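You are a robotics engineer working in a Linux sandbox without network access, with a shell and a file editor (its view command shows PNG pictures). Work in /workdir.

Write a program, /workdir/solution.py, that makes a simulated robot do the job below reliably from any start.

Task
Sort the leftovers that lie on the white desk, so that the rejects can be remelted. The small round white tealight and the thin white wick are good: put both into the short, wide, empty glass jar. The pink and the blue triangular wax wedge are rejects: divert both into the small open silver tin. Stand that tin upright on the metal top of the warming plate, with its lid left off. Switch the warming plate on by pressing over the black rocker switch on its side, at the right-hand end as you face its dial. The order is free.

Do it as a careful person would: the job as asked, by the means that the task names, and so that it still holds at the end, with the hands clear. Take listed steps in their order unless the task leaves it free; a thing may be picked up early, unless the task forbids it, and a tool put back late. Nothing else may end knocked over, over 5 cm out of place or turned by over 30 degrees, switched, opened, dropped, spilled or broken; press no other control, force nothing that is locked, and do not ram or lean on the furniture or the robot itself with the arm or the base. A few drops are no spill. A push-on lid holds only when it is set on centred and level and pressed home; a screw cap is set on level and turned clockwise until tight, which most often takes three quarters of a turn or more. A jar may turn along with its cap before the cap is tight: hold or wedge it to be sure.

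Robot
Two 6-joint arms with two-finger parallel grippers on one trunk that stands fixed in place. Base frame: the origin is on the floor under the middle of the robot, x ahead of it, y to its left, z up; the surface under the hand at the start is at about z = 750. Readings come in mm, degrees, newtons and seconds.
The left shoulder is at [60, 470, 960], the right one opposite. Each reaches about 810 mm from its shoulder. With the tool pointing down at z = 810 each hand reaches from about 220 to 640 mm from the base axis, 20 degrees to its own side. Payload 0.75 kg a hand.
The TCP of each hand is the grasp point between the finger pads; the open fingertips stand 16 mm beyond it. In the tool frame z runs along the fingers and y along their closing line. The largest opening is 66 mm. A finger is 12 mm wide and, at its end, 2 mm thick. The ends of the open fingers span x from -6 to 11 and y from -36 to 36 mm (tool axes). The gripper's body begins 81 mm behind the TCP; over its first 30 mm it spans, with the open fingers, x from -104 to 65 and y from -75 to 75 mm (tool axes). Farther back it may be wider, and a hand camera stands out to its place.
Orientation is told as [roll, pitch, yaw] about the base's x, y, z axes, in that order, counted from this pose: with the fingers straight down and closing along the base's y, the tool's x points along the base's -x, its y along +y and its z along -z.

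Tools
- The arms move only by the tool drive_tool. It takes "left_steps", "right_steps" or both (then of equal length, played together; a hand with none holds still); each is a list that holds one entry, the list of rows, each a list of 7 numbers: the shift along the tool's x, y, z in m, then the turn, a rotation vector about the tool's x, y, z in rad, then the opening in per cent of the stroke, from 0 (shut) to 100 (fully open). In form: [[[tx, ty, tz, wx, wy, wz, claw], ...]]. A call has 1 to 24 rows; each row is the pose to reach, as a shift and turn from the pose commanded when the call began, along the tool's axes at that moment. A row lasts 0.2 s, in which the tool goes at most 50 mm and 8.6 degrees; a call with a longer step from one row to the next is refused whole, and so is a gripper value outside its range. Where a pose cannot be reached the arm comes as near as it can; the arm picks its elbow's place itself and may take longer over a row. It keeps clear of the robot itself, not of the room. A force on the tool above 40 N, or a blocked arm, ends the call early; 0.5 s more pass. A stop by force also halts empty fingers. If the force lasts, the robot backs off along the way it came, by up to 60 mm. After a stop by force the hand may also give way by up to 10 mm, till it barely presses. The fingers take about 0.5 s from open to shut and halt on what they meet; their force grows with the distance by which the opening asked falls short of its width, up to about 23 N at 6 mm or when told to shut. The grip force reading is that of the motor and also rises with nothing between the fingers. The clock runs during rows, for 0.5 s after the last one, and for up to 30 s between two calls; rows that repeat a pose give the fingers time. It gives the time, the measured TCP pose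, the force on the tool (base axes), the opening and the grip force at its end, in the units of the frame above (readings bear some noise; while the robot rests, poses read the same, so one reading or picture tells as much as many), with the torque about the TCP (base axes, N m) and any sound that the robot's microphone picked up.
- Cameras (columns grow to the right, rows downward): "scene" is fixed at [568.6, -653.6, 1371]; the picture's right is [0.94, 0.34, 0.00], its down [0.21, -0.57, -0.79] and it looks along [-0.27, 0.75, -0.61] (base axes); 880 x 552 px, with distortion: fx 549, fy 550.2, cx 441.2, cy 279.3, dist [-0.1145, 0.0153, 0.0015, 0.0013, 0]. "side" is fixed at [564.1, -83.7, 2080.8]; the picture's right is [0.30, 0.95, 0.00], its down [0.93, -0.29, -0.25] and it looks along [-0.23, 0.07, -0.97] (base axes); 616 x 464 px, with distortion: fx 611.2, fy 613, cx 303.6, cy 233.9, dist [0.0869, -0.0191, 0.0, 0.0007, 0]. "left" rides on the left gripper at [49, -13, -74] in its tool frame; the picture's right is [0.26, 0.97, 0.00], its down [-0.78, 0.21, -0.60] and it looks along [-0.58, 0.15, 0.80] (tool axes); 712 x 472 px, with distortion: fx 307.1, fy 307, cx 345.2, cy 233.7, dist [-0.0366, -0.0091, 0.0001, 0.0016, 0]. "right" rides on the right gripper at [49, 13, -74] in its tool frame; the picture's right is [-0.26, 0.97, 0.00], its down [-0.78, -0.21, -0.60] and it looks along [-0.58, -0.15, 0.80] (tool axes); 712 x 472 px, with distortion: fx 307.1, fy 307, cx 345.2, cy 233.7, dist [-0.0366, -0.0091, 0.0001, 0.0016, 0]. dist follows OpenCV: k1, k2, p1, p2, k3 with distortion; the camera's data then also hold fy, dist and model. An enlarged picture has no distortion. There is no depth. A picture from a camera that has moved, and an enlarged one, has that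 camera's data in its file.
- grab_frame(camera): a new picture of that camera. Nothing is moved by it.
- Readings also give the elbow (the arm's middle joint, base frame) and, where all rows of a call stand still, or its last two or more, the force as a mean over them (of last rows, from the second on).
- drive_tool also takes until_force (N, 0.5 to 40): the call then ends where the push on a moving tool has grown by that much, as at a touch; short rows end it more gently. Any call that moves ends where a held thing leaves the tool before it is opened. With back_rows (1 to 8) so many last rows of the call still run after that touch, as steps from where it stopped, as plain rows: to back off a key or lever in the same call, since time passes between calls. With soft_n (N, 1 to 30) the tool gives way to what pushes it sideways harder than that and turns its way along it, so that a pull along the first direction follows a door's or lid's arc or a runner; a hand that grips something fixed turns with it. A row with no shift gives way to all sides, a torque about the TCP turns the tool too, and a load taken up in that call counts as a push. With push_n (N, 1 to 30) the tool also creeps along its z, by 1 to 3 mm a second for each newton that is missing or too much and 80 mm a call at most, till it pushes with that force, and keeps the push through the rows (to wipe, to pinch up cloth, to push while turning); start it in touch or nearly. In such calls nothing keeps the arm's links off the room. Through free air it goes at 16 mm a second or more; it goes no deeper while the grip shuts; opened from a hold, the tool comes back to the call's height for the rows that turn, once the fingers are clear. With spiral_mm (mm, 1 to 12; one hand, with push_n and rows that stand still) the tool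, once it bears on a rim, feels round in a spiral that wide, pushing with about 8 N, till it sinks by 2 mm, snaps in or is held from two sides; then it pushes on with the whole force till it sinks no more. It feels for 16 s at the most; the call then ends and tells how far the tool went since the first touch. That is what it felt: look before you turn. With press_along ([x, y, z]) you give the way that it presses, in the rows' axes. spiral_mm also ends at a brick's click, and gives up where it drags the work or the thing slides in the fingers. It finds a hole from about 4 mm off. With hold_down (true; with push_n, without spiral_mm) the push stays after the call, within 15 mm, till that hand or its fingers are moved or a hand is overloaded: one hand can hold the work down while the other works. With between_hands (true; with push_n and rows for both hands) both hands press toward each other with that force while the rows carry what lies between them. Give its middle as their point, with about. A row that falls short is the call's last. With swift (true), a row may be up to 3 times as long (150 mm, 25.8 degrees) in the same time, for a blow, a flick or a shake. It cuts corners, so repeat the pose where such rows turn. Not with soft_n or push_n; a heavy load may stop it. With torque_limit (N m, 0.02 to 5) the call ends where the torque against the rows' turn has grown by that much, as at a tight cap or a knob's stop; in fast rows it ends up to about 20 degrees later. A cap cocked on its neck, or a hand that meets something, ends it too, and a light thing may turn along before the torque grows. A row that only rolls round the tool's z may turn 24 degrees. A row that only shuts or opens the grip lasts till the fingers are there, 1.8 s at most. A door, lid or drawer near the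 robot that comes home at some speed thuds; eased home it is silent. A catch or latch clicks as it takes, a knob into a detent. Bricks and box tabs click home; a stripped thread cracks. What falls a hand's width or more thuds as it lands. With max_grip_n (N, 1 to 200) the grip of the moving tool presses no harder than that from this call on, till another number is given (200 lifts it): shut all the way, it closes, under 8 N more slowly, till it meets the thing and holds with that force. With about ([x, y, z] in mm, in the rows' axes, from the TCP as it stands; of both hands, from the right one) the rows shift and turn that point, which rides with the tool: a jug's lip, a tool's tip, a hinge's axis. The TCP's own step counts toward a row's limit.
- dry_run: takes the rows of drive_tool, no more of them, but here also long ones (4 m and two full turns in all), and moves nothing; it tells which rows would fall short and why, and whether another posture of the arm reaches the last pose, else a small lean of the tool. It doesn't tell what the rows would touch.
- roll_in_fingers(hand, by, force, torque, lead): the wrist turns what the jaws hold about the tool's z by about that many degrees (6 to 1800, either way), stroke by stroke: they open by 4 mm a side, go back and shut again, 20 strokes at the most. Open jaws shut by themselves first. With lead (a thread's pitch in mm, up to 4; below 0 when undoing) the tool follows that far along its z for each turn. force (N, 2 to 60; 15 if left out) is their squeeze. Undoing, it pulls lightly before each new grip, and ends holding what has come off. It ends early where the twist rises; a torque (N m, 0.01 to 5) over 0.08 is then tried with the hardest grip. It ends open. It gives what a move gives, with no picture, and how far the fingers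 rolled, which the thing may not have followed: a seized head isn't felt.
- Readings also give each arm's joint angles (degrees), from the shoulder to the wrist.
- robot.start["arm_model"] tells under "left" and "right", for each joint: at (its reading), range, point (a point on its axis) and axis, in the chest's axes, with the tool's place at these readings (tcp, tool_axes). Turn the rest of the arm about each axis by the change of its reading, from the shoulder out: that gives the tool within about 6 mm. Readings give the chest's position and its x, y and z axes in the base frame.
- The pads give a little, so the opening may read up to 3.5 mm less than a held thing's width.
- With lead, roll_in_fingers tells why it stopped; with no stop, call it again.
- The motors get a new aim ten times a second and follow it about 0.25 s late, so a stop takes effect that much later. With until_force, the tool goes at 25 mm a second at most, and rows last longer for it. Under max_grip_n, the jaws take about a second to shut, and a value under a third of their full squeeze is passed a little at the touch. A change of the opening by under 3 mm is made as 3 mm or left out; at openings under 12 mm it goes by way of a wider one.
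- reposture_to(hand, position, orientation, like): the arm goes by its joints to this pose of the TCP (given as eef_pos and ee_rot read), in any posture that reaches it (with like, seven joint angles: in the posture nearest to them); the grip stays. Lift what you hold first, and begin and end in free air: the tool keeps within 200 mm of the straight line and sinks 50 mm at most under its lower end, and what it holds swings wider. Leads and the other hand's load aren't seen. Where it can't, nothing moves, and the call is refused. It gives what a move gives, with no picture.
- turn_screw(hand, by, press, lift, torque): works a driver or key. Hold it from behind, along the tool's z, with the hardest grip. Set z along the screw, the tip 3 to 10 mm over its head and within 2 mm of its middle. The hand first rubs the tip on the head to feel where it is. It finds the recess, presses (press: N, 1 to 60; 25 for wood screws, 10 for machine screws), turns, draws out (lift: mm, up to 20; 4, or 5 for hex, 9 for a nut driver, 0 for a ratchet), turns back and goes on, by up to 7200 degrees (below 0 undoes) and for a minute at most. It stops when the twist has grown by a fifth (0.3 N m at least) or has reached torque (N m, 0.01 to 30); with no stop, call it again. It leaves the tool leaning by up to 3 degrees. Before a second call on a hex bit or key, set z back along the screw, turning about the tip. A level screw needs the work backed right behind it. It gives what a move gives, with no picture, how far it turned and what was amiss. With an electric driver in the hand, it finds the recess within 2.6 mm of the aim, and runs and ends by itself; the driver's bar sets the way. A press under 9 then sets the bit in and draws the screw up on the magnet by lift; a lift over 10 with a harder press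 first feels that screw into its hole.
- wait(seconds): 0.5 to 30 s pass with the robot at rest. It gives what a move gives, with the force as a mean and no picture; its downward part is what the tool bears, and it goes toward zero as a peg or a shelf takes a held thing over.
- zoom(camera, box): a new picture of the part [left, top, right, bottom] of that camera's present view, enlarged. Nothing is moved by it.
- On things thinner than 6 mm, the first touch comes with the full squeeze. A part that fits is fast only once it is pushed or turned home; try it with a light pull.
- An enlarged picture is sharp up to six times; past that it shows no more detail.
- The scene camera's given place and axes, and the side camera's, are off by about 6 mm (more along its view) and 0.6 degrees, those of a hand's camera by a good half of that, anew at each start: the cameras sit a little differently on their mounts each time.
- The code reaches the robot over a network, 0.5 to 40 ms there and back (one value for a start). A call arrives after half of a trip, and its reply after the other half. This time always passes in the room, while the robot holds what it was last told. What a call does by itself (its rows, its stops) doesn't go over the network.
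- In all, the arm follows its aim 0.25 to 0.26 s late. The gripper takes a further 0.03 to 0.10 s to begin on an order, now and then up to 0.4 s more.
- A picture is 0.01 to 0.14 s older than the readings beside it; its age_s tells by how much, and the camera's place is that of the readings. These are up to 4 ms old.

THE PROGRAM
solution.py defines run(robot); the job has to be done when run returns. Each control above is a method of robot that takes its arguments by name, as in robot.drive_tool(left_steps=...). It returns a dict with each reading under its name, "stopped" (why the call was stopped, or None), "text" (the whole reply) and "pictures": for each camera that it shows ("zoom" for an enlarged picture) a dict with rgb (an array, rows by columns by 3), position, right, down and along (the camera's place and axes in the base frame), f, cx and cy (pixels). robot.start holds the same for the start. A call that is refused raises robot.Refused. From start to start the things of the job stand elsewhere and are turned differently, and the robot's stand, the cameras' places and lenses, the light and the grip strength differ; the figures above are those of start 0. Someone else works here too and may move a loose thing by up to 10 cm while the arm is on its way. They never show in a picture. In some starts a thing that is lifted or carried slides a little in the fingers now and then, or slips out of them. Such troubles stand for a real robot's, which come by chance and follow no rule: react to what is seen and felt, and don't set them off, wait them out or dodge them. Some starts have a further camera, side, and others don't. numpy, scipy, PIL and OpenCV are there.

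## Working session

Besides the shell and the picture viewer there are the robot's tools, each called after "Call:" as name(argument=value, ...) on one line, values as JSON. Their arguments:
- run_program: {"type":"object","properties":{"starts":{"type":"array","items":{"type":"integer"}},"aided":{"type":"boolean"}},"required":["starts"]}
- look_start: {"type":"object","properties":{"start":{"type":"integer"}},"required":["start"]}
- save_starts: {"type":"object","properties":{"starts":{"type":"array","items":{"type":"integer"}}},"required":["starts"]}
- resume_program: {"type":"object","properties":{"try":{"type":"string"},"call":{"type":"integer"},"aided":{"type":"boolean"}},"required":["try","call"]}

Start 0 reads:
time_s: 0.0
left_eef_pos: [318.8, 154.5, 1059.7]
left_ee_rot: [0.5, 0.4, 0.0]
left_contact_force: [-0.3, 0.5, 0.3]
left_ft_torque: [0.03, 0.0, 0.01]
left_opening: 65.9
left_grip_force: 0.1
left_joint angles: [50.6, 10.0, 0.0, 77.3, 0.1, 93.4, 50.5]
left_elbow: [129.9, 384.1, 1244.8]
right_eef_pos: [321.8, -146.8, 1049.8]
right_ee_rot: [-0.5, 0.4, 0.0]
right_contact_force: [0.5, 0.3, -0.7]
right_ft_torque: [0.03, -0.05, 0.03]
right_opening: 65.9
right_grip_force: 0.0
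right_joint angles: [50.9, 11.5, 0.0, 77.1, 0.0, 92.1, 50.9]
right_elbow: [134.1, -378.0, 1242.0]
chest position: [-0.2, 0.1, 959.8]
chest axes: [[1.0, 0.0, 0.0], [0.0, 1.0, 0.0], [0.0, 0.0, 1.0]]
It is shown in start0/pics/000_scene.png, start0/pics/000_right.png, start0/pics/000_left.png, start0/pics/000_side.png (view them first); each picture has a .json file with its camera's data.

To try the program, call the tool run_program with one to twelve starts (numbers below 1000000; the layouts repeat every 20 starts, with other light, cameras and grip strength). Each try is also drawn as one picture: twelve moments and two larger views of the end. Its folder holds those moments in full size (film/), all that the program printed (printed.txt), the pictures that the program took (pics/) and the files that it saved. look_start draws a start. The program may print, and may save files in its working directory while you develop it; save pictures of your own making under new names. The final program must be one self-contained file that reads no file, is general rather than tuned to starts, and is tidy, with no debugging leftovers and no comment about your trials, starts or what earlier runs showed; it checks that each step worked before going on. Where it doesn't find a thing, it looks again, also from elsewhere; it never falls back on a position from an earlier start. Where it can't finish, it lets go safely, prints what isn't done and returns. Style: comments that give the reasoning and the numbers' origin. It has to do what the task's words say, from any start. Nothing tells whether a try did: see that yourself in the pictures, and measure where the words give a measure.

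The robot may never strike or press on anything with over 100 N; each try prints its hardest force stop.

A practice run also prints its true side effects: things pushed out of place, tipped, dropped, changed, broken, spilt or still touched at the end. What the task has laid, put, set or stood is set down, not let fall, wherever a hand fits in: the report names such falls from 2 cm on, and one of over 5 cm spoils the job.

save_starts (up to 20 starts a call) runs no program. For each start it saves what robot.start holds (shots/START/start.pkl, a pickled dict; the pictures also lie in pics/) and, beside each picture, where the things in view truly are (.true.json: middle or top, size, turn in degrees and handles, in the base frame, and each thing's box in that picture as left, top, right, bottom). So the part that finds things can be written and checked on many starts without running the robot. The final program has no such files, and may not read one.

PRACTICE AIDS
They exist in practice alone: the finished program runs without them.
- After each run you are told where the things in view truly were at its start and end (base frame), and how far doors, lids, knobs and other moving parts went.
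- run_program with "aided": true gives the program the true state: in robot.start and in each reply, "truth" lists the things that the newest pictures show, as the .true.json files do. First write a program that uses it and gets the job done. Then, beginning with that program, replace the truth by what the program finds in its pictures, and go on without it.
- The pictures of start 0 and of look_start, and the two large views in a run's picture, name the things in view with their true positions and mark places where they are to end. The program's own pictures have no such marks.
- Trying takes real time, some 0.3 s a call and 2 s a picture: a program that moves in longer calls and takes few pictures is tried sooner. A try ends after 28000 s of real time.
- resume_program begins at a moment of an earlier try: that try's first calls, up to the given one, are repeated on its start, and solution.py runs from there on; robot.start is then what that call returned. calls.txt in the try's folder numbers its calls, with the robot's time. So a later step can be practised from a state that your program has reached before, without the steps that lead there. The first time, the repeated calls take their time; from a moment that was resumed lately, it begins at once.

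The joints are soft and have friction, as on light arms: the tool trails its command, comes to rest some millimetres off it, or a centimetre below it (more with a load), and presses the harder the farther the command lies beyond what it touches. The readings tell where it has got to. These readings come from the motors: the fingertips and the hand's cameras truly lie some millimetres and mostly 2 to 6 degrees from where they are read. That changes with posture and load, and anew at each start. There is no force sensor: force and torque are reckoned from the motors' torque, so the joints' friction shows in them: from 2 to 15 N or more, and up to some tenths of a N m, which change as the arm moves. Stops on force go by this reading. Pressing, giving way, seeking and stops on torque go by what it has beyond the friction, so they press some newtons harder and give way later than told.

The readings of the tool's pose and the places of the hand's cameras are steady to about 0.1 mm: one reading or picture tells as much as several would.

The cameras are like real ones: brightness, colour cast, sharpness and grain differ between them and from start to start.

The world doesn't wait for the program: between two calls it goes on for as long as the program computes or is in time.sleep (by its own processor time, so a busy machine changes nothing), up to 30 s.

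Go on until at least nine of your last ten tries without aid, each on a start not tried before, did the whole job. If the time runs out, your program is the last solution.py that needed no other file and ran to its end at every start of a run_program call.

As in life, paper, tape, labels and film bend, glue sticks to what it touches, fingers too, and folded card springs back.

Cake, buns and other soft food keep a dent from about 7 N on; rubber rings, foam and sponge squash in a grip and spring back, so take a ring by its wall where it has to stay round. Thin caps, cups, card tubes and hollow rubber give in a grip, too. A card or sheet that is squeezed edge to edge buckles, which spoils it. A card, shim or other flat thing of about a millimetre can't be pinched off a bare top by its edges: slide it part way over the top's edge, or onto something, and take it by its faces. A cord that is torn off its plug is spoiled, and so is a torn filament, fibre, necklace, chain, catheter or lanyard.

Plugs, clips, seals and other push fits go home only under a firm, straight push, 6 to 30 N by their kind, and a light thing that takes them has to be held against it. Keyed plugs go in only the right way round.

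```bash
cd /workdir; ls -laR . | head -50; for f in start0/pics/*.json; do echo $f; cat $f; echo; done; nproc; free -g; python3 -c "import cv2, scipy, numpy; print(cv2.__version__, scipy.__version__, numpy.__version__)"; pip list 2>/dev/null
```

```text
.:
total 16
drwxr-xr-x  4 agent agent 4096 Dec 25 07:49 .
drwxr-xr-x 22 root  root  4096 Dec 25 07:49 ..
drwxr-xr-x  2 agent agent 4096 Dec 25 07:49 pics
drwxr-xr-x  3 agent agent 4096 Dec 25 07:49 start0

./pics:
total 8
drwxr-xr-x 2 agent agent 4096 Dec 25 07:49 .
drwxr-xr-x 4 agent agent 4096 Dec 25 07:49 ..

./start0:
total 12
drwxr-xr-x 3 agent agent 4096 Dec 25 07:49 .
drwxr-xr-x 4 agent agent 4096 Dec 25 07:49 ..
drwxr-xr-x 2 agent agent 4096 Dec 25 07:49 pics

./start0/pics:
total 2000
drwxr-xr-x 2 agent agent   4096 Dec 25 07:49 .
drwxr-xr-x 3 agent agent   4096 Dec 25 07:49 ..
-rw-r--r-- 1 agent agent    274 Jan  1  1970 000_left.json
-rw-r--r-- 1 agent agent 448832 Jan  1  1970 000_left.png
-rw-r--r-- 1 agent agent    278 Jan  1  1970 000_right.json
-rw-r--r-- 1 agent agent 456951 Jan  1  1970 000_right.png
-rw-r--r-- 1 agent agent    274 Jan  1  1970 000_scene.json
-rw-r--r-- 1 agent agent 678196 Jan  1  1970 000_scene.png
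-rw-r--r-- 1 agent agent    269 Jan  1  1970 000_side.json
-rw-r--r-- 1 agent agent 431798 Jan  1  1970 000_side.png
start0/pics/000_left.json
{"position": [269.6, 141.0, 1134.5], "right": [-0.2547, 0.967, 0.0102], "down": [0.7813, 0.1995, 0.5914], "along": [0.5698, 0.1585, -0.8063], "f": 307.1, "cx": 345.2, "cy": 233.7, "fy": 307.0, "dist": [-0.0366, -0.0091, 0.0001, 0.0016, 0], "model": "radial", "age_s": 0.037}
start0/pics/000_right.json
{"position": [274.1, -133.5, 1125.0], "right": [0.2557, 0.9668, -0.0103], "down": [0.7805, -0.2001, 0.5923], "along": [0.5705, -0.1594, -0.8057], "f": 307.1, "cx": 345.2, "cy": 233.7, "fy": 307.0, "dist": [-0.0366, -0.0091, 0.0001, 0.0016, 0], "model": "radial", "age_s": 0.038}
start0/pics/000_scene.json
{"position": [568.6, -653.6, 1371.0], "right": [0.9409, 0.3387, 0.0], "down": [0.2061, -0.5726, -0.7935], "along": [-0.2688, 0.7466, -0.6085], "f": 549.0, "cx": 441.2, "cy": 279.3, "fy": 550.2, "dist": [-0.1145, 0.0153, 0.0015, 0.0013, 0], "model": "radial", "age_s": 0.055}
start0/pics/000_side.json
{"position": [564.1, -83.7, 2080.8], "right": [0.2977, 0.9546, 0.0], "down": [0.9253, -0.2886, -0.2461], "along": [-0.235, 0.0733, -0.9692], "f": 611.2, "cx": 303.6, "cy": 233.9, "fy": 613.0, "dist": [0.0869, -0.0191, 0.0, 0.0007, 0], "model": "radial", "age_s": 0.041}
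2
               total        used        free      shared  buff/cache   available
Mem:               3           0           3           0           0           3
Swap:              0           0           0
4.12.0 1.16.1 2.3.5
```

View /workdir/start0/pics/000_scene.png

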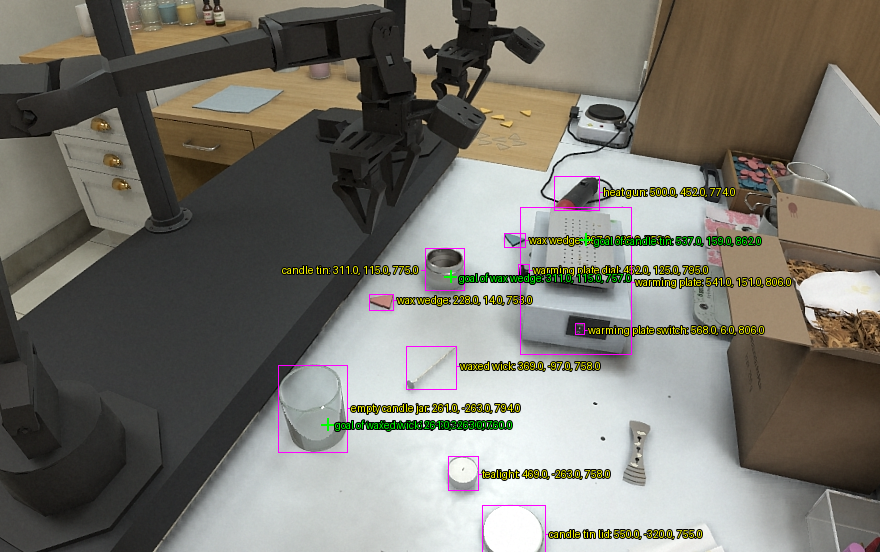

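View /workdir/start0/pics/000_right.png

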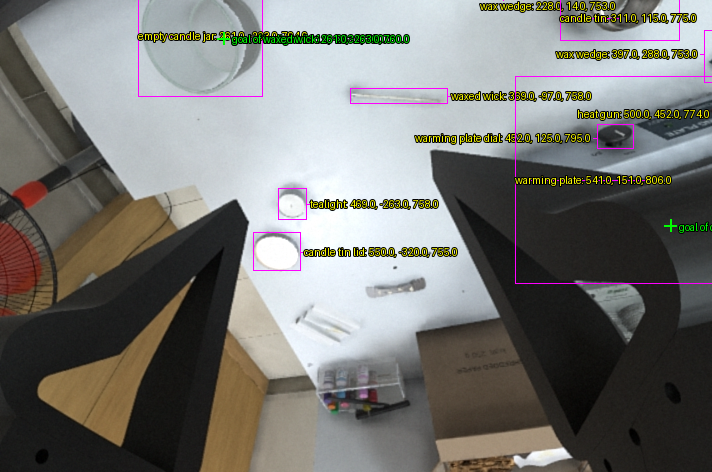

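View /workdir/start0/pics/000_left.png

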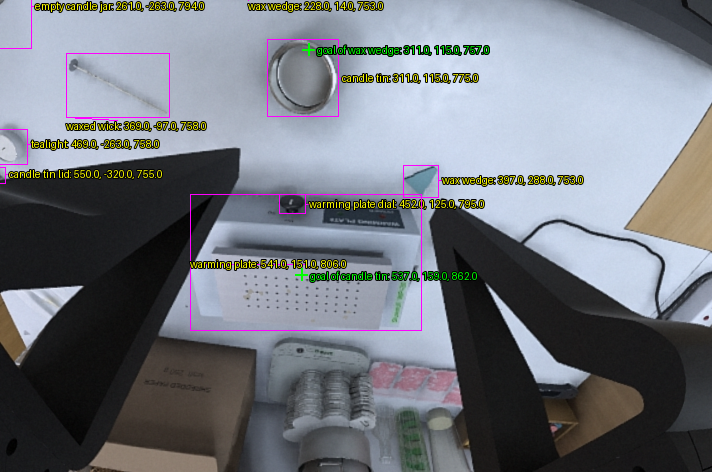

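View /workdir/start0/pics/000_side.png

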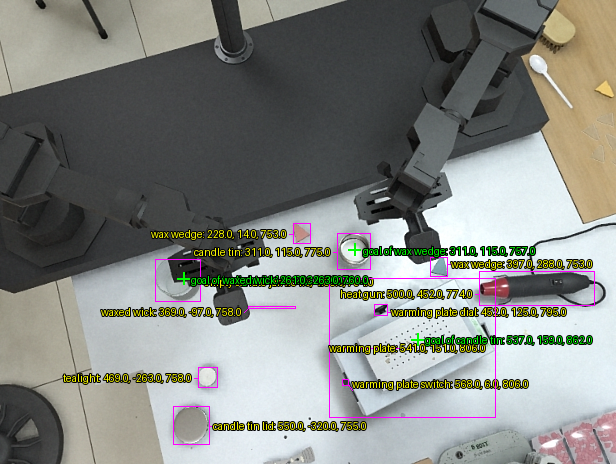

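Call:
save_starts(starts=[0,1,2,3,4,5,6,7,8,9,10,11,12,13,14,15,16,17,18,19])

```text
shots/0: start.pkl, pics/000_scene.true.json, pics/000_right.true.json, pics/000_left.true.json, pics/000_side.true.json
shots/1: start.pkl, pics/000_scene.true.json, pics/000_right.true.json, pics/000_left.true.json, pics/000_side.true.json
shots/2: start.pkl, pics/000_scene.true.json, pics/000_right.true.json, pics/000_left.true.json, pics/000_side.true.json
shots/3: start.pkl, pics/000_scene.true.json, pics/000_right.true.json, pics/000_left.true.json, pics/000_side.true.json
shots/4: start.pkl, pics/000_scene.true.json, pics/000_right.true.json, pics/000_left.true.json, pics/000_side.true.json
shots/5: start.pkl, pics/000_scene.true.json, pics/000_right.true.json, pics/000_left.true.json, pics/000_side.true.json
shots/6: start.pkl, pics/000_scene.true.json, pics/000_right.true.json, pics/000_left.true.json, pics/000_side.true.json
shots/7: start.pkl, pics/000_scene.true.json, pics/000_right.true.json, pics/000_left.true.json, pics/000_side.true.json
shots/8: start.pkl, pics/000_scene.true.json, pics/000_right.true.json, pics/000_left.true.json, pics/000_side.true.json
shots/9: start.pkl, pics/000_scene.true.json, pics/000_right.true.json, pics/000_left.true.json, pics/000_side.true.json
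shots/10: start.pkl, pics/000_scene.true.json, pics/000_right.true.json, pics/000_left.true.json, pics/000_side.true.json
shots/11: start.pkl, pics/000_scene.true.json, pics/000_right.true.json, pics/000_left.true.json, pics/000_side.true.json
shots/12: start.pkl, pics/000_scene.true.json, pics/000_right.true.json, pics/000_left.true.json, pics/000_side.true.json
shots/13: start.pkl, pics/000_scene.true.json, pics/000_right.true.json, pics/000_left.true.json, pics/000_side.true.json
shots/14: start.pkl, pics/000_scene.true.json, pics/000_right.true.json, pics/000_left.true.json, pics/000_side.true.json
shots/15: start.pkl, pics/000_scene.true.json, pics/000_right.true.json, pics/000_left.true.json, pics/000_side.true.json
shots/16: start.pkl, pics/000_scene.true.json, pics/000_right.true.json, pics/000_left.true.json, pics/000_side.true.json
shots/17: start.pkl, pics/000_scene.true.json, pics/000_right.true.json, pics/000_left.true.json, pics/000_side.true.json
shots/18: start.pkl, pics/000_scene.true.json, pics/000_right.true.json, pics/000_left.true.json, pics/000_side.true.json
shots/19: start.pkl, pics/000_scene.true.json, pics/000_right.true.json, pics/000_left.true.json, pics/000_side.true.json
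```

```bash
cd /workdir; ls shots/0 shots/0/pics; cat shots/0/pics/000_scene.true.json; python3 -c "
import pickle
s=pickle.load(open('shots/0/start.pkl','rb'))
for k,v in s.items():
    if k=='pictures':
        for c,p in v.items(): print(c,{a:(b if a!='rgb' else b.shape) for a,b in p.items()})
    else: print(k,repr(v))
"
```

```text
shots/0:
pics
start.pkl

shots/0/pics:
000_left.json
000_left.png
000_left.true.json
000_right.json
000_right.png
000_right.true.json
000_scene.json
000_scene.png
000_scene.true.json
000_side.json
000_side.png
000_side.true.json
{"time_s": 0.0, "things": [{"name": "tealight", "centre": [469.0, -263.0, 758.0], "size": [38.0, 38.0, 17.0], "yaw": 18.0, "tilt": 0, "foot_top_z": [750.0, 767.0], "box": [448, 456, 478, 490]}, {"name": "empty candle jar", "centre": [261.0, -263.0, 794.0], "size": [80.0, 78.0, 88.0], "yaw": -127.0, "tilt": 0, "foot_top_z": [750.0, 838.0], "box": [278, 365, 347, 452]}, {"name": "waxed wick", "centre": [369.0, -97.0, 758.0], "size": [110.0, 13.0, 15.0], "yaw": 71.0, "tilt": 0, "foot_top_z": [750.0, 765.0], "box": [406, 346, 456, 389]}, {"name": "wax wedge", "centre": [228.0, 14.0, 753.0], "size": [37.0, 39.0, 6.0], "yaw": 103.0, "tilt": 0, "foot_top_z": [750.0, 756.0], "box": [369, 294, 393, 310]}, {"name": "candle tin", "centre": [311.0, 115.0, 775.0], "size": [72.0, 72.0, 50.0], "yaw": 10.0, "tilt": 0, "foot_top_z": [750.0, 800.0], "box": [425, 248, 464, 290]}, {"name": "wax wedge", "centre": [397.0, 288.0, 753.0], "size": [37.0, 39.0, 6.0], "yaw": 59.0, "tilt": 0, "foot_top_z": [750.0, 756.0], "box": [504, 233, 525, 247]}, {"name": "warming plate", "top": [537.0, 159.0, 862.0], "size": [200.0, 104.0], "yaw": -82.0}, {"name": "warming plate switch", "centre": [568.0, 6.0, 806.0], "moves": "turns", "axis": [-0.99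, -0.14, 0.0], "pivot": [567.0, 7.0, 806.0], "now": -0.0, "shut_open": [0.0, 24.0], "box": [575, 323, 584, 334]}, {"name": "warming plate dial", "centre": [452.0, 125.0, 795.0], "handles": [[449.0, 125.0, 795.0]], "moves": "turns", "axis": [0.99, 0.14, 0.0], "pivot": [462.0, 127.0, 795.0], "now": 0.0, "shut_open": [0.0, 210.0], "box": [518, 264, 529, 282]}, {"name": "warming plate", "centre": [541.0, 151.0, 806.0], "size": [292.0, 162.0, 112.0], "yaw": -82.0, "tilt": 0, "foot_top_z": [750.0, 862.0], "box": [520, 207, 631, 354]}, {"name": "candle tin lid", "centre": [550.0, -320.0, 755.0], "size": [71.0, 70.0, 11.0], "yaw": -90.0, "tilt": 0, "foot_top_z": [750.0, 761.0], "box": [482, 505, 545, 566]}, {"name": "heat gun", "centre": [500.0, 452.0, 774.0], "size": [226.0, 66.0, 58.0], "yaw": -103.0, "tilt": 4, "foot_top_z": [736.0, 811.0], "box": [554, 176, 599, 210]}]}stopped None
text 'time_s: 0.0\nleft_eef_pos: [318.8, 154.5, 1059.7]\nleft_ee_rot: [0.5, 0.4, 0.0]\nleft_contact_force: [-0.3, 0.5, 0.3]\nleft_ft_torque: [0.03, 0.0, 0.01]\nleft_opening: 65.9\nleft_grip_force: 0.1\nleft_joint angles: [50.6, 10.0, 0.0, 77.3, 0.1, 93.4, 50.5]\nleft_elbow: [129.9, 384.1, 1244.8]\nright_eef_pos: [321.8, -146.8, 1049.8]\nright_ee_rot: [-0.5, 0.4, 0.0]\nright_contact_force: [0.5, 0.3, -0.7]\nright_ft_torque: [0.03, -0.05, 0.03]\nright_opening: 65.9\nright_grip_force: 0.0\nright_joint angles: [50.9, 11.5, 0.0, 77.1, 0.0, 92.1, 50.9]\nright_elbow: [134.1, -378.0, 1242.0]\nchest position: [-0.2, 0.1, 959.8]\nchest axes: [[1.0, 0.0, 0.0], [0.0, 1.0, 0.0], [0.0, 0.0, 1.0]]'
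time_s 0.0
left_eef_pos [318.8, 154.5, 1059.7]
left_ee_rot [0.5, 0.4, 0.0]
left_contact_force [-0.3, 0.5, 0.3]
left_ft_torque [0.03, 0.0, 0.01]
left_opening 65.9
left_grip_force 0.1
left_joint angles [50.6, 10.0, 0.0, 77.3, 0.1, 93.4, 50.5]
left_elbow [129.9, 384.1, 1244.8]
right_eef_pos [321.8, -146.8, 1049.8]
right_ee_rot [-0.5, 0.4, 0.0]
right_contact_force [0.5, 0.3, -0.7]
right_ft_torque [0.03, -0.05, 0.03]
right_opening 65.9
right_grip_force 0.0
right_joint angles [50.9, 11.5, 0.0, 77.1, 0.0, 92.1, 50.9]
right_elbow [134.1, -378.0, 1242.0]
chest position [-0.2, 0.1, 959.8]
chest axes [[1.0, 0.0, 0.0], [0.0, 1.0, 0.0], [0.0, 0.0, 1.0]]
scene {'position': array([ 568.6, -653.6, 1371. ]), 'right': array([0.9409, 0.3387, 0.    ]), 'down': array([ 0.2061, -0.5726, -0.7935]), 'along': array([-0.2688,  0.7466, -0.6085]), 'f': 549.0, 'cx': 441.2, 'cy': 279.3, 'fy': 550.2, 'dist': array([-0.1145,  0.0153,  0.0015,  0.0013,  0.    ]), 'model': 'radial', 'age_s': 0.055, 'rgb': (552, 880, 3)}
right {'position': array([ 274.1, -133.5, 1125. ]), 'right': array([ 0.2557,  0.9668, -0.0103]), 'down': array([ 0.7805, -0.2001,  0.5923]), 'along': array([ 0.5705, -0.1594, -0.8057]), 'f': 307.1, 'cx': 345.2, 'cy': 233.7, 'fy': 307.0, 'dist': array([-0.0366, -0.0091,  0.0001,  0.0016,  0.    ]), 'model': 'radial', 'age_s': 0.038, 'rgb': (472, 712, 3)}
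left {'position': array([ 269.6,  141. , 1134.5]), 'right': array([-0.2547,  0.967 ,  0.0102]), 'down': array([0.7813, 0.1995, 0.5914]), 'along': array([ 0.5698,  0.1585, -0.8063]), 'f': 307.1, 'cx': 345.2, 'cy': 233.7, 'fy': 307.0, 'dist': array([-0.0366, -0.0091,  0.0001,  0.0016,  0.    ]), 'model': 'radial', 'age_s': 0.037, 'rgb': (472, 712, 3)}
side {'position': array([ 564.1,  -83.7, 2080.8]), 'right': array([0.2977, 0.9546, 0.    ]), 'down': array([ 0.9253, -0.2886, -0.2461]), 'along': array([-0.235 ,  0.0733, -0.9692]), 'f': 611.2, 'cx': 303.6, 'cy': 233.9, 'fy': 613.0, 'dist': array([ 0.0869, -0.0191,  0.    ,  0.0007,  0.    ]), 'model': 'radial', 'age_s': 0.041, 'rgb': (464, 616, 3)}
arm_model {'left': {'at': [50.61, 9.98, 0.0, 77.27, 0.09, 93.41, 50.52], 'range': [[-175.0, 175.0], [-104.0, 70.0], [0.0, 0.0], [2.0, 178.0], [-175.0, 175.0], [-105.0, 126.0], [-175.0, 175.0]], 'point': [[60.0, 470.0, -48.0], [60.0, 470.0, 0.0], [60.0, 470.0, 0.0], [130.2, 384.5, 285.1], [257.0, 230.1, 294.7], [320.4, 152.9, 299.5], [319.5, 153.7, 194.8]], 'axis': [[0.0, 0.0, -1.0], [0.7729, 0.6346, 0.0], [0.0, 0.0, 0.0], [0.7729, 0.6346, 0.0], [-0.6338, 0.772, -0.048], [0.7729, 0.6345, -0.0015], [0.0084, -0.0079, 0.9999]], 'slides': [False, False, False, False, False, False, False], 'tcp': [318.8, 154.5, 99.8], 'tool_axes': [[-1.0, 0.0008, 0.0076], [0.0009, 1.0, 0.0079], [-0.0076, 0.0079, -0.9999]]}, 'right': {'at': [50.95, 11.51, 0.0, 77.08, 0.02, 92.07, 50.88], 'range': [[-175.0, 175.0], [-104.0, 70.0], [0.0, 0.0], [2.0, 178.0], [-175.0, 175.0], [-105.0, 126.0], [-175.0, 175.0]], 'point': [[60.0, -470.0, -48.1], [60.0, -470.0, 0.0], [60.0, -470.0, 0.0], [134.5, -378.2, 282.1], [260.5, -222.9, 287.0], [323.4, -145.3, 289.5], [322.6, -146.2, 184.7]], 'axis': [[0.0, 0.0, 1.0], [-0.7766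, 0.63, 0.0], [0.0, 0.0, 0.0], [-0.7766, 0.63, 0.0], [0.6298, 0.7764, 0.0246], [-0.7766, 0.63, 0.0004], [-0.0075, -0.0087, -0.9999]], 'slides': [False, False, False, False, False, False, False], 'tcp': [322.0, -147.0, 89.7], 'tool_axes': [[-1.0, -0.0004, 0.0067], [-0.0005, 1.0, -0.0087], [-0.0067, -0.0087, -0.9999]]}}
```

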